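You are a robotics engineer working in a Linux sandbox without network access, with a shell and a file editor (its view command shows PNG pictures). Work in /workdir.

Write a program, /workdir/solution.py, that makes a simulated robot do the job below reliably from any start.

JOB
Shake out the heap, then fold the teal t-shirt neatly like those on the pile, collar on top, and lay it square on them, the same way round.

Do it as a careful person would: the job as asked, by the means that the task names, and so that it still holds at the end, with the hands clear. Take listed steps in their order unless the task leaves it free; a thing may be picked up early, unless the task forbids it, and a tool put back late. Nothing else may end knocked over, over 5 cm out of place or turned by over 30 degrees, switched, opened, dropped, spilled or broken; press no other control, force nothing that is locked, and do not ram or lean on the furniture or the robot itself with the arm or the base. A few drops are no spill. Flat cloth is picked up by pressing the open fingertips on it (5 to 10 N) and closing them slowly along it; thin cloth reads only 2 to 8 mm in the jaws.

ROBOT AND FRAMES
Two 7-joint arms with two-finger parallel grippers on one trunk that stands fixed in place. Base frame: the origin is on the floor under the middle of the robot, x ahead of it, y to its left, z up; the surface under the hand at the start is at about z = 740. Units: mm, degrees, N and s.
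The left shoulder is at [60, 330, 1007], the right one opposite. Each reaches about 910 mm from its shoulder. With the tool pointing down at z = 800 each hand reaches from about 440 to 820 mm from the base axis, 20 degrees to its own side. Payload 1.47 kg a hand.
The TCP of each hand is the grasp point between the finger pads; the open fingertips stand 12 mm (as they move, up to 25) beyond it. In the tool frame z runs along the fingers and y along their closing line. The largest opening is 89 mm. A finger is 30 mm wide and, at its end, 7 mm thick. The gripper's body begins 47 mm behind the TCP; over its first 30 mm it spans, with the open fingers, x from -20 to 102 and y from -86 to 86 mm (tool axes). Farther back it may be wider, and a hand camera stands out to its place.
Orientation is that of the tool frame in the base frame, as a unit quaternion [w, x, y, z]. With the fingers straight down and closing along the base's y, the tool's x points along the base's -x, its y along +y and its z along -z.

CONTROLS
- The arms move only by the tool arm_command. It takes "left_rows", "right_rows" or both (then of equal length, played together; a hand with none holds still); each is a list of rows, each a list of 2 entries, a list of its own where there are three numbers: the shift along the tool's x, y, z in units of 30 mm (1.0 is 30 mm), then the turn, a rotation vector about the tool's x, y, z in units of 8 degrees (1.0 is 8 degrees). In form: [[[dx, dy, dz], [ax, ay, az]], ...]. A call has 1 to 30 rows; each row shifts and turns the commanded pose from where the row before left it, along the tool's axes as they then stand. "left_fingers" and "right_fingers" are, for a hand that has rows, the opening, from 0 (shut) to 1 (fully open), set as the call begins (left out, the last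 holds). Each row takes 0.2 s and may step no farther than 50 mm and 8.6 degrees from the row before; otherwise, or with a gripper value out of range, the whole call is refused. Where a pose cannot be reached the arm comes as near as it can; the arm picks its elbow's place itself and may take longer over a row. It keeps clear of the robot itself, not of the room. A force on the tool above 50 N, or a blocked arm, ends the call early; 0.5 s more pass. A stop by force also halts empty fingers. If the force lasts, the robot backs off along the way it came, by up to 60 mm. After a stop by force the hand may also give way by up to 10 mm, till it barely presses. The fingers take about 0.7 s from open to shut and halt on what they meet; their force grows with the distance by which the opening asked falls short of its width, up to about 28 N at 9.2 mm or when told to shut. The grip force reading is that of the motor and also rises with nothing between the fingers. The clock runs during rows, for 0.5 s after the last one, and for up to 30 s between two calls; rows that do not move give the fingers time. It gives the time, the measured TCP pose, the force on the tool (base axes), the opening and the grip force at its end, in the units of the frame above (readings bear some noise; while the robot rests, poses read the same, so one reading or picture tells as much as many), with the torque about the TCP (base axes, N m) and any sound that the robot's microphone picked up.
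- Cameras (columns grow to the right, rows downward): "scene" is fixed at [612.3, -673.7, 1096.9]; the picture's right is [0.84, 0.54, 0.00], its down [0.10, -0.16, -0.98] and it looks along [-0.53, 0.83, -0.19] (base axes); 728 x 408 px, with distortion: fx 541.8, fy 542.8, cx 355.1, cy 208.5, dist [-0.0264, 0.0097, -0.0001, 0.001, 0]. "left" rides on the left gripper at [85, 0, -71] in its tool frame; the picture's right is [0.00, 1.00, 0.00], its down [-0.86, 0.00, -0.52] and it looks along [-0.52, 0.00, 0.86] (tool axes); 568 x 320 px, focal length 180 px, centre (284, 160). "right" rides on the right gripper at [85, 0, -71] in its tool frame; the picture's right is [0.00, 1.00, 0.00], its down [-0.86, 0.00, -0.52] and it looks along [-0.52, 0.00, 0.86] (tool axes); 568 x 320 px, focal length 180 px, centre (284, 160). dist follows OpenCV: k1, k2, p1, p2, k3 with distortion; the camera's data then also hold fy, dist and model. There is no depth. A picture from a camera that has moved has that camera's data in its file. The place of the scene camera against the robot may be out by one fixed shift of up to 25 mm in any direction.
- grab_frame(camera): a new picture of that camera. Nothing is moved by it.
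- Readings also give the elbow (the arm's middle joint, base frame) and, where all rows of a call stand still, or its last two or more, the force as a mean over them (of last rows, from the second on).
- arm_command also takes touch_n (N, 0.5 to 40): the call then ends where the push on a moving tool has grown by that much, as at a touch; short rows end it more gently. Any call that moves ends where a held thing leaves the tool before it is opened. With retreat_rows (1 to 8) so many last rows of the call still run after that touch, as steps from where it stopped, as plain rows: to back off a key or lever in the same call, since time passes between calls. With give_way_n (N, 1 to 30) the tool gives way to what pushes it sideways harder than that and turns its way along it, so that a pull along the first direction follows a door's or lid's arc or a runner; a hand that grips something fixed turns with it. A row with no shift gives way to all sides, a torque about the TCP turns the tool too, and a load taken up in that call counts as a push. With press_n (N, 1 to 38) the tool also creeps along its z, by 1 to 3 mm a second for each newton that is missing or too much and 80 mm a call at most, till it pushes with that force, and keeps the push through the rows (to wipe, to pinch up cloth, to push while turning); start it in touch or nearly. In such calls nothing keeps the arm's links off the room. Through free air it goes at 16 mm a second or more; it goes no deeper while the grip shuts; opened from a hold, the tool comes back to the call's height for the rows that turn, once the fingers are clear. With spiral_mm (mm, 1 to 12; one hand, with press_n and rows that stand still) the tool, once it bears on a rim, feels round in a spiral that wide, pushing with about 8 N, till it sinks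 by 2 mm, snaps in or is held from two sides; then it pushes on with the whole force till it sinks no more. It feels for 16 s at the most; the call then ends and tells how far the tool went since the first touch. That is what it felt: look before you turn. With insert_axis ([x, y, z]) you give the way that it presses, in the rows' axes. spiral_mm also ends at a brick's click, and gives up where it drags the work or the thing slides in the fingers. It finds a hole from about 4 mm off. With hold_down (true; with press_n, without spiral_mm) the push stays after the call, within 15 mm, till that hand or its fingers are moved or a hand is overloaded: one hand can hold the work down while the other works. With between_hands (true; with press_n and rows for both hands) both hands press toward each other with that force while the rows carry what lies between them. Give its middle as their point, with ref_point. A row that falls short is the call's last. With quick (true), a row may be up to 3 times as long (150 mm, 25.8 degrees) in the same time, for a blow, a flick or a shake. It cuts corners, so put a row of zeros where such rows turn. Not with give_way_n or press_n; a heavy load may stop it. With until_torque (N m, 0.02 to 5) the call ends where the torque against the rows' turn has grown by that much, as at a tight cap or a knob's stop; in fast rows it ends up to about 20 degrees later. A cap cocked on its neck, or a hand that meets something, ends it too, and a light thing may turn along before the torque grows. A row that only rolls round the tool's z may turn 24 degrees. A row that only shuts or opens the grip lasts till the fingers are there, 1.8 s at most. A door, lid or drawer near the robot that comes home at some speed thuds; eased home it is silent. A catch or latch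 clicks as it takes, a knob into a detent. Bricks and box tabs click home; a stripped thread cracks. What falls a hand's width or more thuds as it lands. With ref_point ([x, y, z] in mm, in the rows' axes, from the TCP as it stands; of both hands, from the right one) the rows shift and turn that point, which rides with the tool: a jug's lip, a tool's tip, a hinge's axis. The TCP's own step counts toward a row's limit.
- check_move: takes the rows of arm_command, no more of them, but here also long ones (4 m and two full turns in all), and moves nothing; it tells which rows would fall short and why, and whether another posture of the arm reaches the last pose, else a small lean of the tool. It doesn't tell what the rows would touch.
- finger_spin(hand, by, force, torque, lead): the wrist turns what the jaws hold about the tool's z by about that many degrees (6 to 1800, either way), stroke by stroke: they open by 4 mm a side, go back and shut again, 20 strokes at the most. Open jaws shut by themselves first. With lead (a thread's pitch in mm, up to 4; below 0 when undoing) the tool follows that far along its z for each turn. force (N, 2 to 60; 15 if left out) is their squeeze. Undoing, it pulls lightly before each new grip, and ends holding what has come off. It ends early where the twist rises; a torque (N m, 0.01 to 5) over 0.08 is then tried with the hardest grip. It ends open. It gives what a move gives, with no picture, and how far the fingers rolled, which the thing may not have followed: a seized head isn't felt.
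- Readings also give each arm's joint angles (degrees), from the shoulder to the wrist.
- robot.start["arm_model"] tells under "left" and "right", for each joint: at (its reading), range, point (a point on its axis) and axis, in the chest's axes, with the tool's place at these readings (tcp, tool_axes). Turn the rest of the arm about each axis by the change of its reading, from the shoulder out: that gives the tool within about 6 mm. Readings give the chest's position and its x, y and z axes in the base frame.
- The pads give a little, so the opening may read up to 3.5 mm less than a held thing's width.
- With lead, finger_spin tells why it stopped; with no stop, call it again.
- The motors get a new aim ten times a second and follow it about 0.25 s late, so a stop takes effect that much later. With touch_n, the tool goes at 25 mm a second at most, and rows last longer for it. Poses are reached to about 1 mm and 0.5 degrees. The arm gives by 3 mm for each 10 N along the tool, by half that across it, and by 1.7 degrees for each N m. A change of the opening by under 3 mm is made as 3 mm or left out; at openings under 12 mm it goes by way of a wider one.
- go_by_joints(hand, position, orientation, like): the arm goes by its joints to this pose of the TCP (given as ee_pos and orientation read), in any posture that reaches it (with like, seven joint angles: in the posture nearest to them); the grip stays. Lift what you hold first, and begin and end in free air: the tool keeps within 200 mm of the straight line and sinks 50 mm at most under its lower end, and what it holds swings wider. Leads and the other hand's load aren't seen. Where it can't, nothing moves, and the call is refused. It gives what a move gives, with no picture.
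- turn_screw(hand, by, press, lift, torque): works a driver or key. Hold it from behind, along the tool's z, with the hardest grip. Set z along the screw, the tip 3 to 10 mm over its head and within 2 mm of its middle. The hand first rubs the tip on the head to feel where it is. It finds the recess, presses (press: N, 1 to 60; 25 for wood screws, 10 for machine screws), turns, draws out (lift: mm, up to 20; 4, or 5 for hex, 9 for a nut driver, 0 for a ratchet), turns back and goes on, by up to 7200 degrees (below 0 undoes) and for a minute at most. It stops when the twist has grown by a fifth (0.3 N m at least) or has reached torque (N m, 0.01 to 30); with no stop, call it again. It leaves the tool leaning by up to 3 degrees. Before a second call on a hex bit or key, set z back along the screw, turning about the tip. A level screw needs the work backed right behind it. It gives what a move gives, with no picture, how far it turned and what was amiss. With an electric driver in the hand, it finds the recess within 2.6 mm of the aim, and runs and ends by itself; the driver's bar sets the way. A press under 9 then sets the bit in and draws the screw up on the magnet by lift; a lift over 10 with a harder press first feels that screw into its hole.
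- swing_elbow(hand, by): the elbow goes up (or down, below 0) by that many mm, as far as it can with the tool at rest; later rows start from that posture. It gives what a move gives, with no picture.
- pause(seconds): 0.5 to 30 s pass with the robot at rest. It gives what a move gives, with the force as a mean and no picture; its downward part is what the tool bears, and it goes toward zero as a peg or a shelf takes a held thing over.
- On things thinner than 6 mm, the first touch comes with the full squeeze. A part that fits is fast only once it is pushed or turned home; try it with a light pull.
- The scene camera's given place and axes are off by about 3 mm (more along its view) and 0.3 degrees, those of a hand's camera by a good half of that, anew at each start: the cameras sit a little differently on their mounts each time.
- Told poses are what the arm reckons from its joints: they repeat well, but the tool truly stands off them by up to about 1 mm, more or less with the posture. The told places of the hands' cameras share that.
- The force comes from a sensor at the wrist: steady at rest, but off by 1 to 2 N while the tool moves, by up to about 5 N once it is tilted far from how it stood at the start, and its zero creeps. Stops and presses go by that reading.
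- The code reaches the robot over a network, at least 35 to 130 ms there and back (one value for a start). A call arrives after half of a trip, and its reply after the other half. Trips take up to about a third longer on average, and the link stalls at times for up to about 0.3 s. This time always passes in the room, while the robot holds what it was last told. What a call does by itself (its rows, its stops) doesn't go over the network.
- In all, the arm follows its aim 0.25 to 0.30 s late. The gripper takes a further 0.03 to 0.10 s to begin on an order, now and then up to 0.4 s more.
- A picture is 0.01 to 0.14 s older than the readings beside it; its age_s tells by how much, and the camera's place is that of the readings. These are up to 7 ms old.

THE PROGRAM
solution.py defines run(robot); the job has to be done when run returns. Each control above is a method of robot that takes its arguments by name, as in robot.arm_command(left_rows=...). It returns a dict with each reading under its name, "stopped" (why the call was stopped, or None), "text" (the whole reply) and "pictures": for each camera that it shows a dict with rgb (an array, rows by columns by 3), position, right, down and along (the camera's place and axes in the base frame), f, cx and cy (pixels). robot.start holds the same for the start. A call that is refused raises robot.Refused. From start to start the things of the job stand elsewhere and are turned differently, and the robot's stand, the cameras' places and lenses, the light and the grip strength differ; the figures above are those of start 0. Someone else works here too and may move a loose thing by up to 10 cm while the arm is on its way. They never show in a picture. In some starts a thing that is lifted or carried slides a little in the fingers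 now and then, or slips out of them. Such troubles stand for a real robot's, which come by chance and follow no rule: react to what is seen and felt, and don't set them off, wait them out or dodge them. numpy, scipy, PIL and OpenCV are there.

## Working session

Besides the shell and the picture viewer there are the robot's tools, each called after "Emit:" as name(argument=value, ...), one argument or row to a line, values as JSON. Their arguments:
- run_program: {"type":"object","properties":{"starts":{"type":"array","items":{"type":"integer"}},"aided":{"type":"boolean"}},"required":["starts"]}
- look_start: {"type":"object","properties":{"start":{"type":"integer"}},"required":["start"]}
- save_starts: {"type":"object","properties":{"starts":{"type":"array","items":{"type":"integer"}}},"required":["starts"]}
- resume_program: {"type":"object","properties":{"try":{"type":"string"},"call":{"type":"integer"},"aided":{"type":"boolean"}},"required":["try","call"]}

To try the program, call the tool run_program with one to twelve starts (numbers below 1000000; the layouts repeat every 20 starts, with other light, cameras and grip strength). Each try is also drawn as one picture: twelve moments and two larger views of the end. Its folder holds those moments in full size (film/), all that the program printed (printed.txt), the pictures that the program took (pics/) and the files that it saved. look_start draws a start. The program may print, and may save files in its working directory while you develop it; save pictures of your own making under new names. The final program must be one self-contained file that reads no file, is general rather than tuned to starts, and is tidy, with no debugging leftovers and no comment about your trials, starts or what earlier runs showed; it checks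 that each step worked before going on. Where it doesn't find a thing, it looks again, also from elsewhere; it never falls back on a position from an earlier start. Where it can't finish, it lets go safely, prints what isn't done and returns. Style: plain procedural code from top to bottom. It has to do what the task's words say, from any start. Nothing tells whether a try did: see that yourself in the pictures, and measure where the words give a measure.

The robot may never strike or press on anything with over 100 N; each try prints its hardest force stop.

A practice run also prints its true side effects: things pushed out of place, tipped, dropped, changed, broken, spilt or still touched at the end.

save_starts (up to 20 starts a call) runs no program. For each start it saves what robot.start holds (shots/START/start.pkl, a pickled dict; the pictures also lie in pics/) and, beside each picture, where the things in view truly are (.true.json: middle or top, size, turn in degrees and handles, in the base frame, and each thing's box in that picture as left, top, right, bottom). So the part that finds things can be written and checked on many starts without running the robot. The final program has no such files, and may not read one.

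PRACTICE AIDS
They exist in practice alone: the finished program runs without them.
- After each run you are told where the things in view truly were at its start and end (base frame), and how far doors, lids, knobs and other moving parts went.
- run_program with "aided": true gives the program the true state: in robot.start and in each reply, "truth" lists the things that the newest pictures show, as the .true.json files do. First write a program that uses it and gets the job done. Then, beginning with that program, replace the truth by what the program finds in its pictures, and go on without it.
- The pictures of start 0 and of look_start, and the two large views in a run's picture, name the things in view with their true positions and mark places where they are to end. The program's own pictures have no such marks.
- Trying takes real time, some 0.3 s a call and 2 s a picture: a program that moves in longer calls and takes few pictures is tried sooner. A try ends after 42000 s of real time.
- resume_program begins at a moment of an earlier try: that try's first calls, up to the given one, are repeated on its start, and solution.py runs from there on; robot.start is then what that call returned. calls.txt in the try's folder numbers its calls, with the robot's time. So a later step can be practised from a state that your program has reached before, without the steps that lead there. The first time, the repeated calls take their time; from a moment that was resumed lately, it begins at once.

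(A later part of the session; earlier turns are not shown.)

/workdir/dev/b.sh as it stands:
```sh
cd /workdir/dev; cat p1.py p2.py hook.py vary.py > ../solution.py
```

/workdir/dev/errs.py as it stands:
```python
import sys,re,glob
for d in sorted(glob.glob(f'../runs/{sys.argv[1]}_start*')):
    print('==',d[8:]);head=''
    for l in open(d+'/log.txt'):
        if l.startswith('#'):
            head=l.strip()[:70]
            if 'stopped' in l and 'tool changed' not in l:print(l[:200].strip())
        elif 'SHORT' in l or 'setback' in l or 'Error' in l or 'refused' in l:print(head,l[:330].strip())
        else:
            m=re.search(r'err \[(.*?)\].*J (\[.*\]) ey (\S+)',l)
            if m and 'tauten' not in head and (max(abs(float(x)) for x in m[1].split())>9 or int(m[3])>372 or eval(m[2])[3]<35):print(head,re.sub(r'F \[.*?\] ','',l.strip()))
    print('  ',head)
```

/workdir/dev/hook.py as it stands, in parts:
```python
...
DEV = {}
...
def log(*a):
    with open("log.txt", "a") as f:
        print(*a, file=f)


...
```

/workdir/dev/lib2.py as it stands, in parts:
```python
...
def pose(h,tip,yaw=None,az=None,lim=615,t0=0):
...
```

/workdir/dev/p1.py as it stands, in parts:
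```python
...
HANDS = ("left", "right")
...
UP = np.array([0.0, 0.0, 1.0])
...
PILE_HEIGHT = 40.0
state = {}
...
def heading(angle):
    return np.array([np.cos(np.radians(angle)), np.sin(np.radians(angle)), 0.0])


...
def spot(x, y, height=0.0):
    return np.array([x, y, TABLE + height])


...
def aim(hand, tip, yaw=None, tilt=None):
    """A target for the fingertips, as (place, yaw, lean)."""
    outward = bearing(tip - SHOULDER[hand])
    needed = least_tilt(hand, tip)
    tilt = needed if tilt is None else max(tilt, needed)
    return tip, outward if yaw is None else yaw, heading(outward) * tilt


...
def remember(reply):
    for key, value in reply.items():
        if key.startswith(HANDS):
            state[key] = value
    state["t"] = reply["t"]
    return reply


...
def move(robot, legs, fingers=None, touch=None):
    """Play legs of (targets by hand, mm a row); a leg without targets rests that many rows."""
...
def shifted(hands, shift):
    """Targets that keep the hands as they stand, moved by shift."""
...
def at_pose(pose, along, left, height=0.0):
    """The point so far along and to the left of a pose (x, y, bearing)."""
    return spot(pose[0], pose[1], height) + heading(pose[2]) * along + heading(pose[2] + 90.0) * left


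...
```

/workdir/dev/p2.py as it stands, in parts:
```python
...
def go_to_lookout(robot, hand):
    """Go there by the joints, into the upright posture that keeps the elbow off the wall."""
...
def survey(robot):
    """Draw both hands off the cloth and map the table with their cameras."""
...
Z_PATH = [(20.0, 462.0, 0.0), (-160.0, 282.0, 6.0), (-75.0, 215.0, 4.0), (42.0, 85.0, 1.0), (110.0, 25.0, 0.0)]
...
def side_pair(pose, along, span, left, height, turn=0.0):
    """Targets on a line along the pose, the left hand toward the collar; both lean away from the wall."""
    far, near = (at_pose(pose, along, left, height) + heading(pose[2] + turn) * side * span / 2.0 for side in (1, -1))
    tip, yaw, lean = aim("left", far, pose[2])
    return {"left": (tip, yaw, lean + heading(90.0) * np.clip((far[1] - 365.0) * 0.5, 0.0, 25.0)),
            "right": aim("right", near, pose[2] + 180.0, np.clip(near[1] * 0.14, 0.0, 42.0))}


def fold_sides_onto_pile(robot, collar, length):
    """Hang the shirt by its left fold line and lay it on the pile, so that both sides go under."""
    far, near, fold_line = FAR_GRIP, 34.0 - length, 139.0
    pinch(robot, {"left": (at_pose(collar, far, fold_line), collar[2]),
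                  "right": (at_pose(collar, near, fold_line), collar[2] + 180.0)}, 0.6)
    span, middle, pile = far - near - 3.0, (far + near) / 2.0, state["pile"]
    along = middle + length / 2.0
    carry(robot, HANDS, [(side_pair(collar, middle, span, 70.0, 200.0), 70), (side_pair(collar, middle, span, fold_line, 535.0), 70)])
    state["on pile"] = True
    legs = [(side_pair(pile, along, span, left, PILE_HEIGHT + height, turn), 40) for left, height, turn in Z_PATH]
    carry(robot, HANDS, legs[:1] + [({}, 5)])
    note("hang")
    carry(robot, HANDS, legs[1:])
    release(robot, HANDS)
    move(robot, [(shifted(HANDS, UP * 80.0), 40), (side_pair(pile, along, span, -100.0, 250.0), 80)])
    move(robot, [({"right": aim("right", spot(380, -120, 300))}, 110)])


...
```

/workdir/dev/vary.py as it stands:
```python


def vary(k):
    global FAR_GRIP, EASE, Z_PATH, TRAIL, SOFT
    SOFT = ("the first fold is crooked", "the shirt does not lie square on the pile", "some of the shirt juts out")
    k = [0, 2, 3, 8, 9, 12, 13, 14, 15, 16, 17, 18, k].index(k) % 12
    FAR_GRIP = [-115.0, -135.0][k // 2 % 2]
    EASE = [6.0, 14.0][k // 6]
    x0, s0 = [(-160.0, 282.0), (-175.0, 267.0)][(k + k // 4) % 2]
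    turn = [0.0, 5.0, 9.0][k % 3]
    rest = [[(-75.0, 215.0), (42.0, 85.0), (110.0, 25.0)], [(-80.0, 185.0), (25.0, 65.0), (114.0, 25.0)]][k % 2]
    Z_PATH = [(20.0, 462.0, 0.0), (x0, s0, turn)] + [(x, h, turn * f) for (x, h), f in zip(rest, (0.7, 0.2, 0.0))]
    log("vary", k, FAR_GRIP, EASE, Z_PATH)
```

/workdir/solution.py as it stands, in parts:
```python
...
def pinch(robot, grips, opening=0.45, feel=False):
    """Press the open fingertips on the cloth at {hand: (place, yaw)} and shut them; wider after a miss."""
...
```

```bash
cd /workdir/dev; for k in 9 13 18; do echo == $k; grep "vary" ../runs/011_start$k/log.txt; grep -n "fold_sides" -A2 ../runs/011_start$k/log.txt | cut -c1-200 | head -30; done; ls ../runs
```

```text
== 9
vary 4 -115.0 6.0 [(20.0, 462.0, 0.0), (-175.0, 267.0, 5.0), (-75.0, 215.0, 3.5), (42.0, 85.0, 1.0), (110.0, 25.0, 0.0)]
133:#49 t=102.4 w=284 fold_sides_onto_pile/pinch n=10 
134-     l [538.5, -191.2, 940.7] err [-0.  1.  1.] F [0.1, 0.1, 0.1] op 53.7 J [45, 64, 13, 22, -13, 92, 38] ey 119
135-     r [325.8, -203.2, 940.2] err [-1.  1.  0.] F [0.0, 0.0, -0.2] op 53.7 J [48, -36, -20, 152, -13, 63, -146] ey -441
136:#50 t=104.2 w=288 fold_sides_onto_pile/pinch n=1 
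137-     l [537.3, -190.9, 939.5] err [-2.  2. -0.] F [-0.1, 0.0, 0.1] op 53.7 J [45, 61, 11, 29, -10, 89, 38] ey 125
138-     r [327.0, -203.8, 940.4] err [0. 1. 0.] F [0.3, 0.0, 0.2] op 53.7 J [48, -36, -21, 152, -13, 63, -146] ey -441
139:#51 t=106.0 w=294 fold_sides_onto_pile/pinch n=1 
140-     l [536.9, -190.8, 939.3] err [-0.  0. -0.] F [0.2, 0.0, 0.1] op 0.0 J [45, 63, 11, 25, -10, 91, 38] ey 121
141-     r [327.0, -203.8, 940.4] err [0. 0. 0.] F [0.2, -0.1, 0.2] op 0.0 J [48, -36, -21, 152, -13, 63, -146] ey -441
142:#52 t=109.4 w=306 _run_code/fold_sides_onto_pile n=7 
143-     l [526.1, -179.2, 1292.2] err [-0.  0. -0.] F [0.3, -0.6, 0.2] op 0.0 J [38, 18, 13, 62, -6, 55, 53] ey 235
144-     r [327.6, -202.6, 1300.2] err [-1.  2.  1.] F [0.2, 0.2, -0.1] op 0.0 J [49, -17, -15, 75, -6, 122, -152] ey -368
145:#53 t=114.5 w=323 _run_code/fold_sides_onto_pile n=18 
146-     l [494.8, 270.3, 1268.1] err [-2. -0.  2.] F [0.3, 0.0, -0.1] op 0.0 J [-47, 8, 63, 61, -8, 112, 1] ey 343
147-     r [286.5, 298.4, 1260.2] err [-0. -0. -0.] F [-1.4, -0.6, 0.1] op 0.0 J [61, 12, 11, 72, -4, 53, -96] ey -227
148:#54 t=118.2 w=336 _run_code/fold_sides_onto_pile n=18 stopped in row 12 (left hand): the arm was blocked (forearm on something outside); the commanded pose is now the measured one
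149-     l [478.2, 179.3, 1015.0] err [ -38. -179.  185.] F [-0.1, -0.1, 0.1] op 0.0 J [-84, 20, 112, 115, -19, 74, 23] ey 404
150-     r [268.3, 203.4, 1010.3] err [ -38. -183.  187.] F [-0.8, -0.5, 0.7] op 0.0 J [60, 0, 9, 121, 0, 29, -99] ey -280
== 13
vary 6 -135.0 14.0 [(20.0, 462.0, 0.0), (-175.0, 267.0, 0.0), (-75.0, 215.0, 0.0), (42.0, 85.0, 0.0), (110.0, 25.0, 0.0)]
133:#49 t=103.2 w=286 fold_sides_onto_pile/pinch n=10 
134-     l [524.0, -187.7, 939.5] err [ 1.  2. -0.] F [0.1, 0.1, 0.0] op 53.6 J [43, 58, 14, 35, -12, 88, 53] ey 132
135-     r [329.3, -194.5, 940.6] err [-1.  1.  1.] F [0.0, -0.2, -0.1] op 53.6 J [47, -34, -18, 150, -11, 63, -145] ey -429
136:#50 t=104.0 w=288 fold_sides_onto_pile/pinch n=1 
137-     l [522.6, -189.8, 939.5] err [-0.  0. -0.] F [0.2, -0.1, -0.1] op 53.6 J [44, 58, 14, 34, -12, 89, 54] ey 129
138-     r [329.9, -195.6, 940.2] err [-0.  0.  0.] F [-0.1, -0.4, 0.0] op 53.6 J [47, -34, -18, 151, -12, 62, -145] ey -431
139:#51 t=105.3 w=291 fold_sides_onto_pile/pinch n=1 
140-     l [522.5, -189.7, 939.4] err [-0.  0. -0.] F [0.2, 0.0, -0.1] op 0.0 J [44, 58, 14, 34, -12, 89, 54] ey 129
141-     r [329.9, -195.5, 940.2] err [0. 0. 0.] F [0.1, -0.3, 0.2] op 0.0 J [47, -34, -18, 151, -12, 62, -145] ey -431
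142:#52 t=108.1 w=299 _run_code/fold_sides_onto_pile n=7 
143-     l [510.6, -178.8, 1291.0] err [ 0. -1. -2.] F [0.1, -0.3, -0.2] op 0.0 J [36, 18, 18, 61, -8, 59, 53] ey 238
144-     r [333.1, -197.3, 1299.0] err [ 2. -2. -1.] F [0.0, -0.5, -0.2] op 0.0 J [48, -16, -15, 74, -4, 121, -150] ey -363
145:#53 t=113.0 w=312 _run_code/fold_sides_onto_pile n=17 
146-     l [481.2, 238.7, 1267.6] err [-1.  1.  1.] F [0.0, -0.1, 0.0] op 0.0 J [9, 4, 3, 61, 0, 114, -1] ey 316
147-     r [293.2, 267.0, 1260.8] err [ 1. -0. -0.] F [-2.0, -1.6, -0.7] op 0.0 J [58, 8, 12, 76, -3, 57, -96] ey -245
148:#54 t=118.1 w=330 _run_code/fold_sides_onto_pile n=18 
149-     l [504.8, 325.3, 830.3] err [1. 0. 1.] F [0.1, 0.0, 0.1] op 0.0 J [3, 8, -3, 133, 0, 40, -13] ey 327
150-     r [313.4, 353.9, 823.3] err [ 0. -0.  0.] F [-2.1, -2.0, -0.6] op 0.0 J [68, 44, 0, 99, -12, -5, -86] ey -108
151:#55 t=120.1 w=336 fold_sides_onto_pile/release n=1 
152-     l [504.2, 326.3, 830.3] err [-1.  1.  0.] F [0.2, 0.1, -0.1] op 26.8 J [3, 7, -3, 133, 0, 40, -13] ey 327
153-     r [313.5, 353.9, 823.3] err [0. 0. 0.] F [-1.9, -2.0, -0.7] op 26.8 J [68, 44, 0, 99, -12, -5, -86] ey -108
154:#56 t=122.8 w=343 _run_code/fold_sides_onto_pile n=6 
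155-     l [455.2, 123.0, 1013.7] err [ 0.  2. -1.] F [0.0, -0.1, 0.1] op 26.8 J [15, -6, 12, 116, 1, 70, 13] ey 314
156-     r [266.6, 157.2, 1012.2] err [ 0.  1. -0.] F [-1.1, -1.2, -0.2] op 26.8 J [56, -6, 11, 124, 2, 39, -101] ey -306
157:#57 t=124.9 w=348 _run_code/fold_sides_onto_pile n=7 
158-     r [378.9, -120.8, 1063.5] err [-1. -1. -1.] F [0.1, -0.6, -0.1] op 26.8 J [30, -19, 3, 120, 1, 79, -1] ey -350
159-#58 t=127.0 w=352 _run_code/check_on_pile n=3 
== 18
002_start1
003_start1
004_start0
004_start1
004_start2
005_start0
005_start1
005_start10
005_start11
005_start2
005_start3
005_start4
005_start5
005_start6
005_start7
005_start8
005_start9
006_start0
006_start1
006_start10
006_start11
006_start2
006_start3
006_start4
006_start5
006_start6
006_start7
006_start8
006_start9
007_start0
007_start1
007_start10
007_start11
007_start2
007_start3
007_start4
007_start5
007_start6
007_start7
007_start8
007_start9
008_start0
008_start1
008_start10
008_start11
008_start2
008_start3
008_start4
008_start5
008_start6
008_start7
008_start8
008_start9
009_start12
009_start13
009_start15
009_start17
009_start18
009_start19
009_start9
010_start0
010_start12
010_start13
010_start14
010_start15
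010_start16
010_start17
010_start18
010_start2
010_start3
010_start8
010_start9
011_start0
011_start12
011_start13
011_start9grep: ../runs/011_start18/log.txt: No such file or directory
grep: ../runs/011_start18/log.txt: No such file or directory
```

```bash
cd /workdir/dev; cat > reh.py <<'EOF'


def vary(k):
    DEV.update(scene=False, early=999, late=400)


def main_run(robot):
    remember(robot.start); state.update({"missed": [], "on pile": False})
    survey(robot)
    pile = state["pile"]
    collar = np.array([662.0, -325.0, 2.0]); length = 365.0
    for name, ryaw, ltilt, far in (("r0", 0.0, 0.0, -135.0), ("r0t", 0.0, 15.0, -135.0), ("r180t", 180.0, 22.0, -135.0), ("r0 115", 0.0, 0.0, -115.0)):
        log("NOTE variant", name, pile)
        def sp(pose, along, span, left, height, turn=0.0):
            f, n = (at_pose(pose, along, left, height) + heading(pose[2] + turn) * side * span / 2.0 for side in (1, -1))
            tip, yaw, lean = aim("left", f, pose[2], ltilt * np.clip((height - 100.0) / 400.0, 0.0, 1.0))
            return {"left": (tip, yaw, lean + heading(90.0) * np.clip((f[1] - 365.0) * 0.5, 0.0, 25.0)),
                    "right": aim("right", n, pose[2] + ryaw, np.clip(n[1] * 0.14, 0.0, 42.0))}
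        near = 34.0 - length
        span, middle = far - near - 3.0, (far + near) / 2.0
        along = middle + length / 2.0
        try:
            move(robot, [(sp(collar, middle, span, 139.0, 200.0), 110)], {h: 0.0 for h in HANDS})
            move(robot, [(sp(collar, middle, span, 70.0, 210.0), 70), (sp(collar, middle, span, 139.0, 535.0), 70)])
            legs = [(sp(pile, along, span, left, PILE_HEIGHT + height, turn), 40) for left, height, turn in Z_PATH]
            move(robot, legs[:1] + [({}, 5)])
            move(robot, legs[1:])
            move(robot, [(shifted(HANDS, UP * 80.0), 40), (sp(pile, along, span, -100.0, 250.0), 80)])
            move(robot, [({"right": aim("right", spot(380, -120, 300))}, 110)])
        except (Setback, robot.Refused) as e:
            log("NOTE setback", e)
            try:
                move(robot, [({"right": aim("right", spot(330, -50, 400))}, 80)])
            except Setback:
                pass
        for h in ("right", "left"):
            go_to_lookout(robot, h)
EOF
cat p1.py p2.py hook.py reh.py > ../solution.py; python -c "import ast;ast.parse(open('../solution.py').read())"
```

```text
(no output)
```

Emit:
run_program(
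  starts=[9,13,18,19,12],
  aided=true,
)

```text
start 9: the program ran to its end; ended at 97 s after 36 calls; force stops 0; side effects: none; picture: runs/012_start9/film.png
truly, at the start (base frame, mm): teal lab t-shirt middle [334.0, -112.0, 784.0], its own corners (two of the hem, then the upper outer ends) [[427.0, -104.0, 744.0], [323.0, -131.0, 742.0], [414.0, 13.0, 752.0], [402.0, -172.0, 741.0]], the middle of its top edge [224.0, -81.0, 745.0], 12% lying open; folded teal t-shirt middle [429.0, 264.0, 769.0], turned -101.0 degrees; folded teal t-shirt middle [444.0, 267.0, 749.0], turned -104.0 degrees
truly, at the end (base frame, mm): teal lab t-shirt middle [334.0, -112.0, 784.0], its own corners (two of the hem, then the upper outer ends) [[427.0, -104.0, 744.0], [323.0, -131.0, 742.0], [414.0, 13.0, 752.0], [402.0, -172.0, 741.0]], the middle of its top edge [224.0, -81.0, 745.0], 12% lying open

start 13: the program ran to its end; ended at 99 s after 36 calls; force stops 0; side effects: none; picture: runs/012_start13/film.png
truly, at the start (base frame, mm): teal lab t-shirt middle [317.0, -67.0, 784.0], its own corners (two of the hem, then the upper outer ends) [[223.0, -75.0, 744.0], [327.0, -49.0, 742.0], [237.0, -193.0, 752.0], [248.0, -8.0, 741.0]], the middle of its top edge [426.0, -99.0, 745.0], 12% lying open; folded teal t-shirt middle [433.0, 231.0, 769.0], turned -103.0 degrees; folded teal t-shirt middle [448.0, 235.0, 749.0], turned -106.0 degrees
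truly, at the end (base frame, mm): teal lab t-shirt middle [317.0, -67.0, 784.0], its own corners (two of the hem, then the upper outer ends) [[223.0, -75.0, 744.0], [327.0, -49.0, 742.0], [237.0, -193.0, 752.0], [248.0, -8.0, 741.0]], the middle of its top edge [426.0, -99.0, 745.0], 12% lying open

start 18: the program ran to its end; ended at 98 s after 36 calls; force stops 0; side effects: none; picture: runs/012_start18/film.png
truly, at the start (base frame, mm): teal lab t-shirt middle [334.0, -112.0, 784.0], its own corners (two of the hem, then the upper outer ends) [[427.0, -104.0, 744.0], [323.0, -131.0, 742.0], [414.0, 13.0, 752.0], [402.0, -172.0, 741.0]], the middle of its top edge [224.0, -81.0, 745.0], 12% lying open; folded teal t-shirt middle [449.0, 273.0, 769.0], turned -82.0 degrees; folded teal t-shirt middle [463.0, 287.0, 749.0], turned -85.0 degrees
truly, at the end (base frame, mm): teal lab t-shirt middle [334.0, -112.0, 784.0], its own corners (two of the hem, then the upper outer ends) [[427.0, -104.0, 744.0], [323.0, -131.0, 742.0], [414.0, 13.0, 752.0], [402.0, -172.0, 741.0]], the middle of its top edge [224.0, -81.0, 745.0], 12% lying open

start 19: the program ran to its end; ended at 94 s after 36 calls; force stops 0; side effects: none; picture: runs/012_start19/film.png
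truly, at the start (base frame, mm): teal lab t-shirt middle [334.0, -112.0, 784.0], its own corners (two of the hem, then the upper outer ends) [[427.0, -104.0, 744.0], [323.0, -131.0, 742.0], [414.0, 13.0, 752.0], [402.0, -172.0, 741.0]], the middle of its top edge [224.0, -81.0, 745.0], 12% lying open; folded teal t-shirt middle [460.0, 250.0, 769.0], turned -73.0 degrees; folded teal t-shirt middle [471.0, 258.0, 749.0], turned -76.0 degrees
truly, at the end (base frame, mm): teal lab t-shirt middle [334.0, -112.0, 784.0], its own corners (two of the hem, then the upper outer ends) [[427.0, -104.0, 744.0], [323.0, -131.0, 742.0], [414.0, 13.0, 752.0], [402.0, -172.0, 741.0]], the middle of its top edge [224.0, -81.0, 745.0], 12% lying open

start 12: the program ran to its end; ended at 98 s after 36 calls; force stops 0; side effects: none; picture: runs/012_start12/film.png
truly, at the start (base frame, mm): teal lab t-shirt middle [334.0, -112.0, 784.0], its own corners (two of the hem, then the upper outer ends) [[427.0, -104.0, 744.0], [323.0, -131.0, 742.0], [414.0, 13.0, 752.0], [402.0, -172.0, 741.0]], the middle of its top edge [224.0, -81.0, 745.0], 12% lying open; folded teal t-shirt middle [482.0, 281.0, 769.0], turned -87.0 degrees; folded teal t-shirt middle [498.0, 288.0, 749.0], turned -90.0 degrees
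truly, at the end (base frame, mm): teal lab t-shirt middle [334.0, -112.0, 784.0], its own corners (two of the hem, then the upper outer ends) [[427.0, -104.0, 744.0], [323.0, -131.0, 742.0], [414.0, 13.0, 752.0], [402.0, -172.0, 741.0]], the middle of its top edge [224.0, -81.0, 745.0], 12% lying open
```

```bash
cd /workdir/dev; python errs.py 012 | cut -c1-220; for k in 9 18; do echo == $k; awk '/NOTE variant/{print} /n=1[5-9]/{print; getline; print; getline; print}' ../runs/012_start$k/log.txt | sed -E 's/F \[[^]]*\] //' | cut -c1-160; done
```

```text
== 012_start12
   #36 t=97.9 w=310 _run_code/go_to_lookout n=0
== 012_start13
   #36 t=98.5 w=315 _run_code/go_to_lookout n=0
== 012_start18
   #36 t=97.6 w=295 _run_code/go_to_lookout n=0
== 012_start19
   #36 t=94.2 w=286 _run_code/go_to_lookout n=0
== 012_start9
   #36 t=97.4 w=299 _run_code/go_to_lookout n=0
== 9
NOTE variant r0 [430.4 264.  -12. ]
#7 t=16.5 w=49 _run_module_as_main/_run_code n=18 
     l [480.3, 272.9, 1267.1] err [ 1. -1.  0.] op 0.0 J [6, 4, 2, 60, 0, 116, -4] ey 320
     r [285.2, 299.4, 1258.4] err [-0.  1. -2.] op 0.0 J [32, 18, 50, 71, -20, 56, 92] ey -232
#8 t=20.8 w=63 _run_module_as_main/_run_code n=18 
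     l [499.4, 363.0, 830.2] err [1. 1. 1.] op 0.0 J [0, 7, -5, 134, 1, 39, -17] ey 334
     r [303.3, 388.9, 825.2] err [-1.  2.  2.] op 0.0 J [56, 51, 15, 85, -55, 5, 126] ey -109
NOTE variant r0t [430.4 264.  -12. ]
#15 t=38.5 w=120 _run_module_as_main/_run_code n=18 
     l [474.7, 275.7, 1267.1] err [1. 1. 1.] op 0.0 J [11, -14, -3, 86, -1, 93, -4] ey 337
     r [285.9, 296.9, 1260.1] err [ 1. -2. -0.] op 0.0 J [31, 17, 50, 72, -20, 56, 92] ey -235
#16 t=42.8 w=135 _run_module_as_main/_run_code n=18 
     l [499.0, 362.6, 829.5] err [ 1.  1. -0.] op 0.0 J [3, 7, -8, 134, 1, 40, -17] ey 332
     r [302.9, 388.5, 824.4] err [-1.  2.  1.] op 0.0 J [56, 51, 15, 85, -55, 5, 126] ey -109
NOTE variant r180t [430.4 264.  -12. ]
#23 t=62.8 w=193 _run_module_as_main/_run_code n=18 
     l [469.8, 276.3, 1265.8] err [-1.  1.  1.] op 0.0 J [14, -22, -5, 96, -2, 84, -2] ey 349
     r [285.5, 298.2, 1260.4] err [ 0. -0.  0.] op 0.0 J [60, 12, 12, 72, -4, 54, -96] ey -227
#24 t=67.3 w=206 _run_module_as_main/_run_code n=18 
     l [499.6, 362.9, 829.6] err [1. 1. 0.] op 0.0 J [5, 7, -9, 134, 2, 39, -18] ey 331
     r [304.4, 387.3, 822.3] err [ 0.  1. -1.] op 0.0 J [68, 48, 2, 91, -12, -1, -87] ey -94
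NOTE variant r0 115 [430.4 264.  -12. ]
#31 t=84.5 w=260 _run_module_as_main/_run_code n=18 
     l [496.5, 270.0, 1268.5] err [-1. -0.  2.] op 0.0 J [6, 4, 2, 61, 0, 112, -4] ey 320
     r [283.3, 299.4, 1260.4] err [-2.  1.  0.] op 0.0 J [32, 17, 50, 71, -20, 56, 92] ey -233
#32 t=88.8 w=274 _run_module_as_main/_run_code n=18 
     l [518.7, 358.2, 829.0] err [ 1.  0. -1.] op 0.0 J [0, 10, -4, 130, 1, 40, -16] ey 333
     r [302.2, 387.3, 822.9] err [-2.  1. -0.] op 0.0 J [56, 50, 14, 86, -54, 4, 126] ey -108
== 18
NOTE variant r0 [452.2 274.2   7.5]
#7 t=17.7 w=52 _run_module_as_main/_run_code n=17 
     l [493.8, 300.1, 1268.8] err [-0. -0.  2.] op 0.0 J [5, 4, -1, 60, 0, 114, 11] ey 325
     r [299.0, 261.1, 1261.0] err [ 1.  0. -0.] op 0.0 J [26, 12, 50, 75, -13, 59, 67] ey -253
#8 t=22.0 w=66 _run_module_as_main/_run_code n=18 
     l [483.7, 386.2, 829.4] err [0. 2. 0.] op 0.0 J [2, 5, -5, 137, -19, 39, 20] ey 332
     r [287.5, 350.0, 824.5] err [1. 2. 1.] op 0.0 J [64, 43, 2, 98, -52, -4, 110] ey -116
NOTE variant r0t [452.2 274.2   7.5]
#15 t=40.4 w=124 _run_module_as_main/_run_code n=18 
     l [488.6, 301.5, 1267.6] err [-0.  1.  2.] op 0.0 J [9, -12, -4, 84, -1, 93, 12] ey 335
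     r [295.8, 259.8, 1261.5] err [-2. -1.  0.] op 0.0 J [27, 11, 49, 75, -12, 59, 67] ey -254
#16 t=44.8 w=139 _run_module_as_main/_run_code n=18 
     l [482.5, 384.7, 828.9] err [-1.  1. -0.] op 0.0 J [4, 5, -7, 137, -19, 39, 19] ey 331
     r [287.7, 348.1, 822.9] err [ 1. -0. -0.] op 0.0 J [64, 43, 2, 98, -50, -4, 108] ey -116
NOTE variant r180t [452.2 274.2   7.5]
#23 t=60.8 w=186 _run_module_as_main/_run_code n=18 
     l [483.9, 299.9, 1262.2] err [-2. -1. -3.] op 0.0 J [11, -20, -5, 95, -2, 82, 14] ey 345
     r [297.0, 261.1, 1262.7] err [-1.  0.  1.] op 0.0 J [59, 8, 10, 75, -2, 58, -118] ey -246
#24 t=65.8 w=201 _run_module_as_main/_run_code n=18 
     l [483.8, 382.3, 828.7] err [ 0. -2. -0.] op 0.0 J [5, 5, -8, 137, -18, 39, 19] ey 330
     r [287.7, 349.2, 823.2] err [ 1.  1. -0.] op 0.0 J [71, 42, 0, 103, -6, -7, -111] ey -109
NOTE variant r0 115 [452.2 274.2   7.5]
#31 t=85.0 w=257 _run_module_as_main/_run_code n=18 
     l [511.0, 302.8, 1267.2] err [-2.  0.  1.] op 0.0 J [5, 4, -2, 62, 0, 109, 11] ey 325
     r [297.6, 259.7, 1260.3] err [-0. -1. -1.] op 0.0 J [26, 11, 49, 76, -12, 59, 67] ey -255
#32 t=89.4 w=271 _run_module_as_main/_run_code n=18 
     l [502.5, 388.0, 829.2] err [-1.  2.  0.] op 0.0 J [3, 8, -6, 133, -20, 40, 20] ey 330
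     r [288.3, 347.2, 822.8] err [ 1. -1. -0.] op 0.0 J [62, 43, 3, 98, -56, -3, 113] ey -118
```

```bash
cd /workdir/dev; cat cor.py; python cor.py 010 0,2,3,8,9,12,13,14,15,16,17,18 || python cor.py 010 0 2 3 8 9 12 13 14 15 16 17 18
```

```text
from pn import *
a=sys.argv;ims=[]
for k in a[2].split(','):
    for f,l,tr in noted(a[1],k,'corner')[:int(a[3]) if len(a)>3 else 1]:
        c=[float(x) for x in re.findall(r'-?\d+\.?\d*',l.split('[')[1])];x1,y1=c[0]+150,c[1]+80;s=1.1
        im=ortho(loadpic(f),744,x1-300,x1,y1-330,y1,s)[:270,:298];im=np.clip(im*1.4,0,255).astype(np.uint8);cv2.putText(im,k,(3,14),0,.5,(255,255,0),1)
        for p,col in zip(tr['own_corners']+[tr['neck'],c],[(255,0,0)]*2+[(255,0,255)]*2+[(255,255,255),(255,255,0)]):cv2.circle(im,(int((y1-p[1])/s),int((x1-p[0])/s)),3,col,1)
        ims.append(im)
while len(ims)%4:ims.append(ims[0]*0)
cv2.imwrite('../v/a.png',np.vstack([np.hstack(ims[i:i+4]) for i in range(0,len(ims),4)])[:,:,::-1])
```

View /workdir/v/a.png

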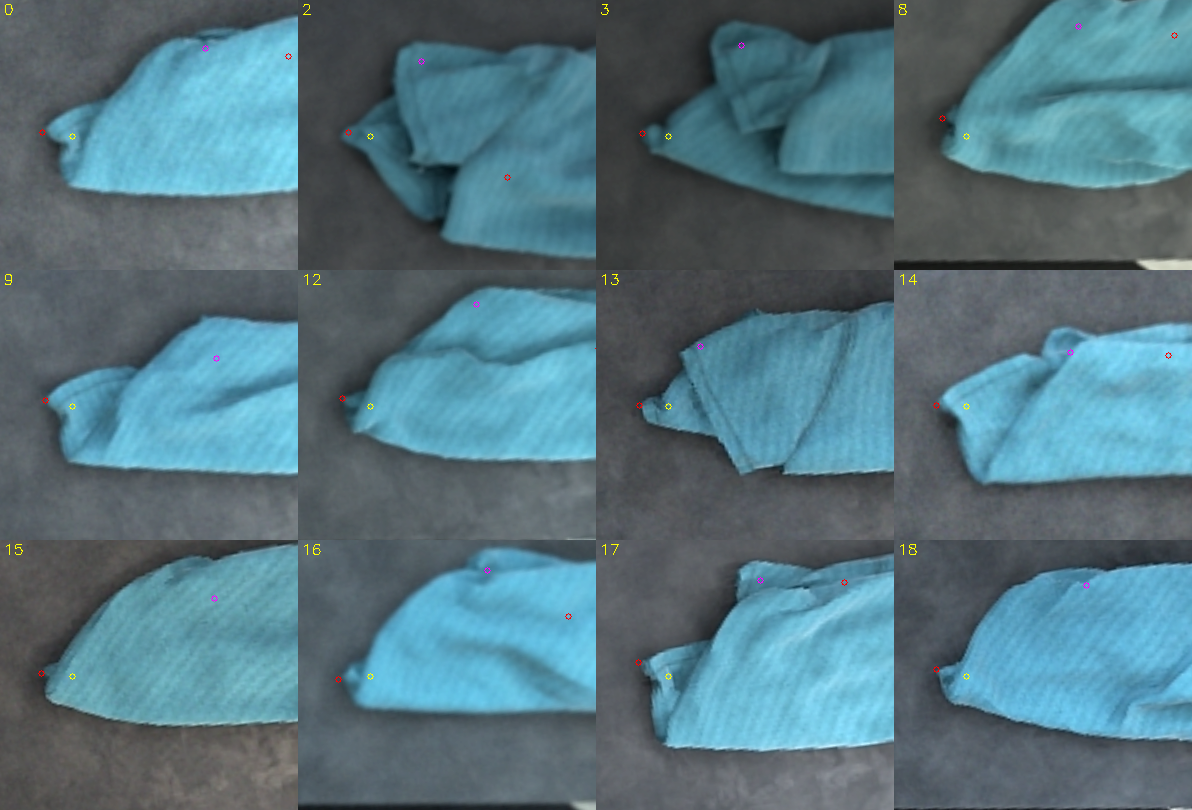

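```bash
cd /workdir/dev; python - <<'EOF'
s=open('p2.py').read()
s=s.replace('aim("right", near, pose[2] + 180.0, np.clip','aim("right", near, pose[2], np.clip')
s=s.replace('''    pinch(robot, {"left": (at_pose(collar, far, fold_line), collar[2]),
                  "right": (at_pose(collar, near, fold_line), collar[2] + 180.0)}, 0.6)''','''    pinch(robot, {hand: (at_pose(collar, along, fold_line), collar[2]) for hand, along in zip(HANDS, (far, near))}, 0.6)''')
open('p2.py','w').write(s)
EOF
grep -n "def side_pair" -A16 p2.py; sh b.sh; cp ../solution.py exp013.py; cat tS.py; timeout 500 python tS.py 2 -1 2>&1 | tail -8
```

```text
285:def side_pair(pose, along, span, left, height, turn=0.0):
286-    """Targets on a line along the pose, the left hand toward the collar; both lean away from the wall."""
287-    far, near = (at_pose(pose, along, left, height) + heading(pose[2] + turn) * side * span / 2.0 for side in (1, -1))
288-    tip, yaw, lean = aim("left", far, pose[2])
289-    return {"left": (tip, yaw, lean + heading(90.0) * np.clip((far[1] - 365.0) * 0.5, 0.0, 25.0)),
290-            "right": aim("right", near, pose[2], np.clip(near[1] * 0.14, 0.0, 42.0))}
291-
292-
293-def fold_sides_onto_pile(robot, collar, length):
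294-    """Hang the shirt by its left fold line and lay it on the pile, so that both sides go under."""
295-    far, near, fold_line = FAR_GRIP, 34.0 - length, 139.0
296-    pinch(robot, {hand: (at_pose(collar, along, fold_line), collar[2]) for hand, along in zip(HANDS, (far, near))}, 0.6)
297-    span, middle, pile = far - near - 3.0, (far + near) / 2.0, state["pile"]
298-    along = middle + length / 2.0
299-    carry(robot, HANDS, [(side_pair(collar, middle, span, 70.0, 200.0), 70), (side_pair(collar, middle, span, fold_line, 535.0), 70)])
300-    state["on pile"] = True
301-    legs = [(side_pair(pile, along, span, left, PILE_HEIGHT + height, turn), 40) for left, height, turn in Z_PATH]
from sim import *
import os;k=int(sys.argv[1]);os.makedirs(f'/tmp/s{k}',exist_ok=True);os.chdir(f'/tmp/s{k}')
if os.path.exists('log.txt'):os.remove('log.txt')
import solution
r=Sim(k,flat=flatshirt(540,-700,90,int(sys.argv[2]) if len(sys.argv)>2 else 1));pic=r.picture;r.picture=lambda c:pic('left' if c=='scene' else c)
def first(robot):
    S=solution;v,_=S.survey(robot);S.pinch(robot,{'right':(S.end_of(S.shirt_patch(v),S.heading(160),20),0.)},feel=True)
solution.take_loose_end=first
solution.run(r);print(r.score());r.sheet(f'/workdir/v/d{k}.png',cols=6)
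   pinch right layers [4, 4, 4, 4] uv [[-180, 240], [-180, 270], [-180, 300], [-180, 330], [-120, 240], [-120, 270], [-120, 300], [-120, 330]]
   !! call 45 {'right j6': -6} {'left': [-2.0, 19.0, 3.0, 117.0, -1.0, 44.0, 10.0], 'right': [60.0, 37.0, -4.0, 106.0, -59.0, -8.0, 111.0]}
   !! call 47 {'right j6': -5} {'left': [14.0, 23.0, 11.0, 80.0, -4.0, 78.0, 33.0], 'right': [-8.0, 2.0, 59.0, 111.0, -2.0, 56.0, 44.0]}
soft: the shirt does not lie square on the pile
soft: some of the shirt juts out
soft: some of the shirt juts out
The shirt lies folded on the pile.
{'collar': 12, 'fold': 18, 'left': 39, 'right': -32, 'neck': 11, 'up': True, 'top': 66, 'low': -32}
```

Emit:
run_program(
  starts=[0,2,3,8,9,12,13,14,15,16,17,18],
  aided=true,
)

```text
start 0: the program ran to its end; ended at 144 s after 65 calls; force stops 0; side effects: none; picture: runs/013_start0/film.png
truly, at the start (base frame, mm): teal lab t-shirt middle [317.0, -67.0, 784.0], its own corners (two of the hem, then the upper outer ends) [[223.0, -75.0, 744.0], [327.0, -49.0, 742.0], [237.0, -193.0, 752.0], [248.0, -8.0, 741.0]], the middle of its top edge [426.0, -99.0, 745.0], 12% lying open; folded teal t-shirt middle [507.0, 243.0, 769.0], turned -72.0 degrees; folded teal t-shirt middle [518.0, 251.0, 749.0], turned -75.0 degrees
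truly, at the end (base frame, mm): teal lab t-shirt middle [490.0, 236.0, 794.0], its own corners (two of the hem, then the upper outer ends) [[598.0, 311.0, 781.0], [605.0, 249.0, 781.0], [542.0, 219.0, 780.0], [542.0, 222.0, 801.0]], the middle of its top edge [667.0, 288.0, 781.0], 28% lying open; folded teal t-shirt middle [507.0, 243.0, 769.0], turned -72.0 degrees; folded teal t-shirt middle [518.0, 251.0, 749.0], turned -75.0 degrees
The shirt lies folded on the pile.

start 2: the program ran to its end; ended at 139 s after 65 calls; force stops 0; side effects: none; picture: runs/013_start2/film.png
truly, at the start (base frame, mm): teal lab t-shirt middle [334.0, -112.0, 784.0], its own corners (two of the hem, then the upper outer ends) [[427.0, -104.0, 744.0], [323.0, -131.0, 742.0], [414.0, 13.0, 752.0], [402.0, -172.0, 741.0]], the middle of its top edge [224.0, -81.0, 745.0], 12% lying open; folded teal t-shirt middle [527.0, 200.0, 769.0], turned -82.0 degrees; folded teal t-shirt middle [541.0, 214.0, 749.0], turned -85.0 degrees
truly, at the end (base frame, mm): teal lab t-shirt middle [503.0, 199.0, 791.0], its own corners (two of the hem, then the upper outer ends) [[618.0, 252.0, 781.0], [631.0, 170.0, 783.0], [565.0, 219.0, 780.0], [559.0, 173.0, 798.0]], the middle of its top edge [692.0, 216.0, 781.0], 30% lying open; folded teal t-shirt middle [527.0, 200.0, 769.0], turned -82.0 degrees; folded teal t-shirt middle [541.0, 214.0, 749.0], turned -85.0 degrees
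The shirt lies folded on the pile.

start 3: the program ran to its end; ended at 136 s after 65 calls; force stops 0; side effects: none; picture: runs/013_start3/film.png
truly, at the start (base frame, mm): teal lab t-shirt middle [317.0, -67.0, 784.0], its own corners (two of the hem, then the upper outer ends) [[223.0, -75.0, 744.0], [327.0, -49.0, 742.0], [237.0, -193.0, 752.0], [248.0, -8.0, 741.0]], the middle of its top edge [426.0, -99.0, 745.0], 12% lying open; folded teal t-shirt middle [489.0, 261.0, 769.0], turned -74.0 degrees; folded teal t-shirt middle [501.0, 271.0, 749.0], turned -77.0 degrees
truly, at the end (base frame, mm): teal lab t-shirt middle [469.0, 253.0, 795.0], its own corners (two of the hem, then the upper outer ends) [[578.0, 399.0, 782.0], [509.0, 312.0, 780.0], [549.0, 255.0, 780.0], [519.0, 250.0, 794.0]], the middle of its top edge [652.0, 274.0, 782.0], 27% lying open; folded teal t-shirt middle [489.0, 261.0, 769.0], turned -74.0 degrees; folded teal t-shirt middle [501.0, 271.0, 749.0], turned -77.0 degrees
soft: the first fold is crooked
soft: the shirt does not lie square on the pile
The shirt lies folded on the pile.

start 8: the program ran to its end; ended at 143 s after 65 calls; force stops 0; side effects: none; picture: runs/013_start8/film.png
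truly, at the start (base frame, mm): teal lab t-shirt middle [317.0, -67.0, 784.0], its own corners (two of the hem, then the upper outer ends) [[223.0, -75.0, 744.0], [327.0, -49.0, 742.0], [237.0, -193.0, 752.0], [248.0, -8.0, 741.0]], the middle of its top edge [426.0, -99.0, 745.0], 12% lying open; folded teal t-shirt middle [474.0, 264.0, 769.0], turned -76.0 degrees; folded teal t-shirt middle [487.0, 276.0, 749.0], turned -79.0 degrees
truly, at the end (base frame, mm): teal lab t-shirt middle [456.0, 263.0, 792.0], its own corners (two of the hem, then the upper outer ends) [[569.0, 329.0, 781.0], [584.0, 257.0, 780.0], [503.0, 282.0, 780.0], [497.0, 258.0, 802.0]], the middle of its top edge [639.0, 301.0, 781.0], 29% lying open; folded teal t-shirt middle [474.0, 264.0, 769.0], turned -76.0 degrees; folded teal t-shirt middle [487.0, 276.0, 749.0], turned -79.0 degrees
The shirt lies folded on the pile.

start 9: the program ran to its end; ended at 151 s after 65 calls; force stops 0; side effects: none; picture: runs/013_start9/film.png
truly, at the start (base frame, mm): teal lab t-shirt middle [334.0, -112.0, 784.0], its own corners (two of the hem, then the upper outer ends) [[427.0, -104.0, 744.0], [323.0, -131.0, 742.0], [414.0, 13.0, 752.0], [402.0, -172.0, 741.0]], the middle of its top edge [224.0, -81.0, 745.0], 12% lying open; folded teal t-shirt middle [429.0, 264.0, 769.0], turned -101.0 degrees; folded teal t-shirt middle [444.0, 267.0, 749.0], turned -104.0 degrees
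truly, at the end (base frame, mm): teal lab t-shirt middle [374.0, 261.0, 799.0], its own corners (two of the hem, then the upper outer ends) [[289.0, 234.0, 793.0], [363.0, 314.0, 791.0], [446.0, 221.0, 780.0], [482.0, 342.0, 788.0]], the middle of its top edge [544.0, 220.0, 783.0], 27% lying open; folded teal t-shirt middle [429.0, 264.0, 769.0], turned -101.0 degrees; folded teal t-shirt middle [444.0, 267.0, 749.0], turned -104.0 degrees
soft: some of the shirt juts out
The shirt lies folded on the pile.

start 12: the program ran to its end; ended at 155 s after 65 calls; force stops 0; side effects: none; picture: runs/013_start12/film.png
truly, at the start (base frame, mm): teal lab t-shirt middle [334.0, -112.0, 784.0], its own corners (two of the hem, then the upper outer ends) [[427.0, -104.0, 744.0], [323.0, -131.0, 742.0], [414.0, 13.0, 752.0], [402.0, -172.0, 741.0]], the middle of its top edge [224.0, -81.0, 745.0], 12% lying open; folded teal t-shirt middle [482.0, 281.0, 769.0], turned -87.0 degrees; folded teal t-shirt middle [498.0, 288.0, 749.0], turned -90.0 degrees
truly, at the end (base frame, mm): teal lab t-shirt middle [470.0, 278.0, 793.0], its own corners (two of the hem, then the upper outer ends) [[577.0, 305.0, 781.0], [603.0, 235.0, 782.0], [516.0, 299.0, 780.0], [526.0, 250.0, 798.0]], the middle of its top edge [644.0, 284.0, 781.0], 27% lying open; folded teal t-shirt middle [482.0, 281.0, 769.0], turned -87.0 degrees; folded teal t-shirt middle [498.0, 288.0, 749.0], turned -90.0 degrees
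The shirt lies folded on the pile.

start 13: the program ran to its end; ended at 77 s after 30 calls; force stops 0; side effects: lab tee is still touched; picture: runs/013_start13/film.png
truly, at the start (base frame, mm): teal lab t-shirt middle [317.0, -67.0, 784.0], its own corners (two of the hem, then the upper outer ends) [[223.0, -75.0, 744.0], [327.0, -49.0, 742.0], [237.0, -193.0, 752.0], [248.0, -8.0, 741.0]], the middle of its top edge [426.0, -99.0, 745.0], 12% lying open; folded teal t-shirt middle [433.0, 231.0, 769.0], turned -103.0 degrees; folded teal t-shirt middle [448.0, 235.0, 749.0], turned -106.0 degrees
truly, at the end (base frame, mm): teal lab t-shirt middle [437.0, -59.0, 1192.0], its own corners (two of the hem, then the upper outer ends) [[491.0, 5.0, 1218.0], [444.0, -61.0, 1654.0], [448.0, -102.0, 1074.0], [530.0, -95.0, 871.0]], the middle of its top edge [332.0, -44.0, 939.0], 9% lying open
time cap

start 14: the program ran to its end; ended at 133 s after 65 calls; force stops 0; side effects: none; picture: runs/013_start14/film.png
truly, at the start (base frame, mm): teal lab t-shirt middle [333.0, -112.0, 784.0], its own corners (two of the hem, then the upper outer ends) [[427.0, -104.0, 744.0], [323.0, -131.0, 742.0], [414.0, 13.0, 752.0], [402.0, -172.0, 741.0]], the middle of its top edge [224.0, -81.0, 745.0], 12% lying open; folded teal t-shirt middle [525.0, 243.0, 769.0], turned -92.0 degrees; folded teal t-shirt middle [542.0, 243.0, 749.0], turned -95.0 degrees
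truly, at the end (base frame, mm): teal lab t-shirt middle [506.0, 246.0, 795.0], its own corners (two of the hem, then the upper outer ends) [[594.0, 315.0, 792.0], [628.0, 215.0, 781.0], [568.0, 246.0, 780.0], [562.0, 214.0, 797.0]], the middle of its top edge [681.0, 213.0, 781.0], 27% lying open; folded teal t-shirt middle [525.0, 243.0, 769.0], turned -92.0 degrees; folded teal t-shirt middle [542.0, 243.0, 749.0], turned -95.0 degrees
The shirt lies folded on the pile.

start 15: the program ran to its end; ended at 141 s after 65 calls; force stops 0; side effects: none; picture: runs/013_start15/film.png
truly, at the start (base frame, mm): teal lab t-shirt middle [317.0, -67.0, 784.0], its own corners (two of the hem, then the upper outer ends) [[223.0, -75.0, 744.0], [327.0, -49.0, 742.0], [237.0, -193.0, 752.0], [248.0, -8.0, 741.0]], the middle of its top edge [426.0, -99.0, 745.0], 12% lying open; folded teal t-shirt middle [521.0, 278.0, 769.0], turned -88.0 degrees; folded teal t-shirt middle [538.0, 284.0, 749.0], turned -91.0 degrees
truly, at the end (base frame, mm): teal lab t-shirt middle [508.0, 279.0, 794.0], its own corners (two of the hem, then the upper outer ends) [[563.0, 380.0, 792.0], [630.0, 216.0, 792.0], [557.0, 276.0, 780.0], [556.0, 273.0, 791.0]], the middle of its top edge [670.0, 279.0, 781.0], 29% lying open; folded teal t-shirt middle [521.0, 278.0, 769.0], turned -88.0 degrees; folded teal t-shirt middle [538.0, 284.0, 749.0], turned -91.0 degrees
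The shirt lies folded on the pile.

start 16: the program ran to its end; ended at 140 s after 65 calls; force stops 0; side effects: none; picture: runs/013_start16/film.png
truly, at the start (base frame, mm): teal lab t-shirt middle [334.0, -112.0, 784.0], its own corners (two of the hem, then the upper outer ends) [[427.0, -104.0, 744.0], [323.0, -131.0, 742.0], [414.0, 13.0, 752.0], [402.0, -172.0, 741.0]], the middle of its top edge [224.0, -81.0, 745.0], 12% lying open; folded teal t-shirt middle [522.0, 274.0, 769.0], turned -89.0 degrees; folded teal t-shirt middle [539.0, 279.0, 749.0], turned -92.0 degrees
truly, at the end (base frame, mm): teal lab t-shirt middle [500.0, 279.0, 793.0], its own corners (two of the hem, then the upper outer ends) [[618.0, 330.0, 781.0], [613.0, 254.0, 789.0], [555.0, 277.0, 780.0], [554.0, 245.0, 798.0]], the middle of its top edge [685.0, 276.0, 781.0], 28% lying open; folded teal t-shirt middle [522.0, 274.0, 769.0], turned -89.0 degrees; folded teal t-shirt middle [539.0, 279.0, 749.0], turned -92.0 degrees
The shirt lies folded on the pile.

start 17: the program ran to its end; ended at 113 s after 53 calls; force stops 0; side effects: none; picture: runs/013_start17/film.png
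truly, at the start (base frame, mm): teal lab t-shirt middle [334.0, -112.0, 784.0], its own corners (two of the hem, then the upper outer ends) [[427.0, -104.0, 744.0], [323.0, -131.0, 742.0], [414.0, 13.0, 752.0], [402.0, -172.0, 741.0]], the middle of its top edge [224.0, -81.0, 745.0], 12% lying open; folded teal t-shirt middle [494.0, 275.0, 769.0], turned -79.0 degrees; folded teal t-shirt middle [508.0, 290.0, 749.0], turned -82.0 degrees
truly, at the end (base frame, mm): teal lab t-shirt middle [454.0, -345.0, 748.0], its own corners (two of the hem, then the upper outer ends) [[568.0, -119.0, 742.0], [576.0, -566.0, 742.0], [486.0, -592.0, 742.0], [501.0, -92.0, 749.0]], the middle of its top edge [611.0, -356.0, 742.0], 48% lying open
Starting over: the collar does not lie free
time cap

start 18: the program ran to its end; ended at 140 s after 65 calls; force stops 0; side effects: none; picture: runs/013_start18/film.png
truly, at the start (base frame, mm): teal lab t-shirt middle [334.0, -112.0, 784.0], its own corners (two of the hem, then the upper outer ends) [[427.0, -104.0, 744.0], [323.0, -131.0, 742.0], [414.0, 13.0, 752.0], [402.0, -172.0, 741.0]], the middle of its top edge [224.0, -81.0, 745.0], 12% lying open; folded teal t-shirt middle [449.0, 273.0, 769.0], turned -82.0 degrees; folded teal t-shirt middle [463.0, 287.0, 749.0], turned -85.0 degrees
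truly, at the end (base frame, mm): teal lab t-shirt middle [429.0, 274.0, 793.0], its own corners (two of the hem, then the upper outer ends) [[557.0, 330.0, 781.0], [563.0, 246.0, 781.0], [474.0, 289.0, 780.0], [487.0, 247.0, 793.0]], the middle of its top edge [606.0, 282.0, 782.0], 27% lying open; folded teal t-shirt middle [449.0, 273.0, 769.0], turned -82.0 degrees; folded teal t-shirt middle [463.0, 287.0, 749.0], turned -85.0 degrees
The shirt lies folded on the pile.
```

```bash
cd /workdir/dev; cat fin.py; python fin.py 013 0,2,3,8,9,12; python errs.py 013 | cut -c1-200
```

```text
"""fin.py run starts : the last overhead picture in the pile's frame"""
from geo import *
import glob,re,json,sys
from pn import noted
def pile_truth(run,k):
    t=json.load(open(f'../shots/{int(k)%20}/pics/000_left.true.json')) if 0 else None
def inframe(p,pose,z,s=1.25,n=400):
    a=np.radians(pose[2]);f=np.array([np.cos(a),np.sin(a),0]);l=np.array([-np.sin(a),np.cos(a),0])
    i,j=np.mgrid[0:n,0:n-60];P=np.array([pose[0],pose[1],z])+((n/2-i)*s)[...,None]*f+(((n-60)/2-j)*s)[...,None]*l
    r=P-p['position'];d=r@np.array(p['along']);u=p['cx']+p['f']*(r@np.array(p['right']))/d;v=p['cy']+p['f']*(r@np.array(p['down']))/d
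    im=cv2.remap(p['rgb'],u.astype(np.float32),v.astype(np.float32),cv2.INTER_CUBIC)
    px=lambda x,y:(int((n-60)/2-y/s),int(n/2-x/s))
    return im,px,lambda q:px((np.array(q)-[pose[0],pose[1],0])@f,(np.array(q)-[pose[0],pose[1],0])@l)
if __name__=='__main__':
    ims=[]
    for k in sys.argv[2].split(','):
        for f,l,tr in noted(sys.argv[1],k,'laid'):
            pose=[float(x) for x in re.findall(r'-?\d+\.?\d*',l.split('[')[1].split(']')[0])]
            im,px,w=inframe(loadpic(f),pose,795);im=np.clip(im*(110/np.median(im[150:250,120:220,1])),0,255).astype(np.uint8)
            cv2.rectangle(im,px(186,143),px(-186,-143),(255,255,0),1)
            if tr:
                for p,c in zip(tr['own_corners']+[tr['neck']],[(255,0,0)]*2+[(255,0,255)]*2+[(255,255,255)]):cv2.circle(im,w(p),3,c,1)
                for p in tr['corners']:cv2.drawMarker(im,w(p),(0,255,0),0,8)
            cv2.putText(im,k,(3,14),0,.5,(255,255,0),1);ims.append(im)
    while len(ims)%4:ims.append(ims[0]*0)
    cv2.imwrite('../v/a.png',np.vstack([np.hstack(ims[i:i+4]) for i in range(0,len(ims),4)])[:,:,::-1])
== 013_start0
   #65 pic scene
== 013_start12
   #65 pic scene
== 013_start13
   #30 t=76.6 w=3130 shake_out/hang_and_trail n=24
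== 013_start14
#56 t=116.6 w=4260 _run_code/fold_sides_onto_pile n=8 l [510.1, -172.6, 1283.0] err [  3.   0. -10.] op 6.7 J [36, 17, 16, 63, -6, 59, 52] ey 241
   #65 pic scene
== 013_start15
#56 t=125.4 w=4447 _run_code/fold_sides_onto_pile n=8 l [539.2, -195.2, 1281.1] err [ -0.   1. -10.] op 7.7 J [37, 20, 14, 64, -7, 49, 52] ey 231
   #65 pic scene
== 013_start16
   #65 pic scene
== 013_start17
#52 pic right NOTE 110.4 setback the collar does not lie free
   #53 t=112.7 w=4233 clear_left_hand/release n=1
== 013_start18
   #65 pic scene
== 013_start2
   #65 pic scene
== 013_start3
   #65 pic scene
== 013_start8
   #65 pic scene
== 013_start9
   #65 pic scene
```

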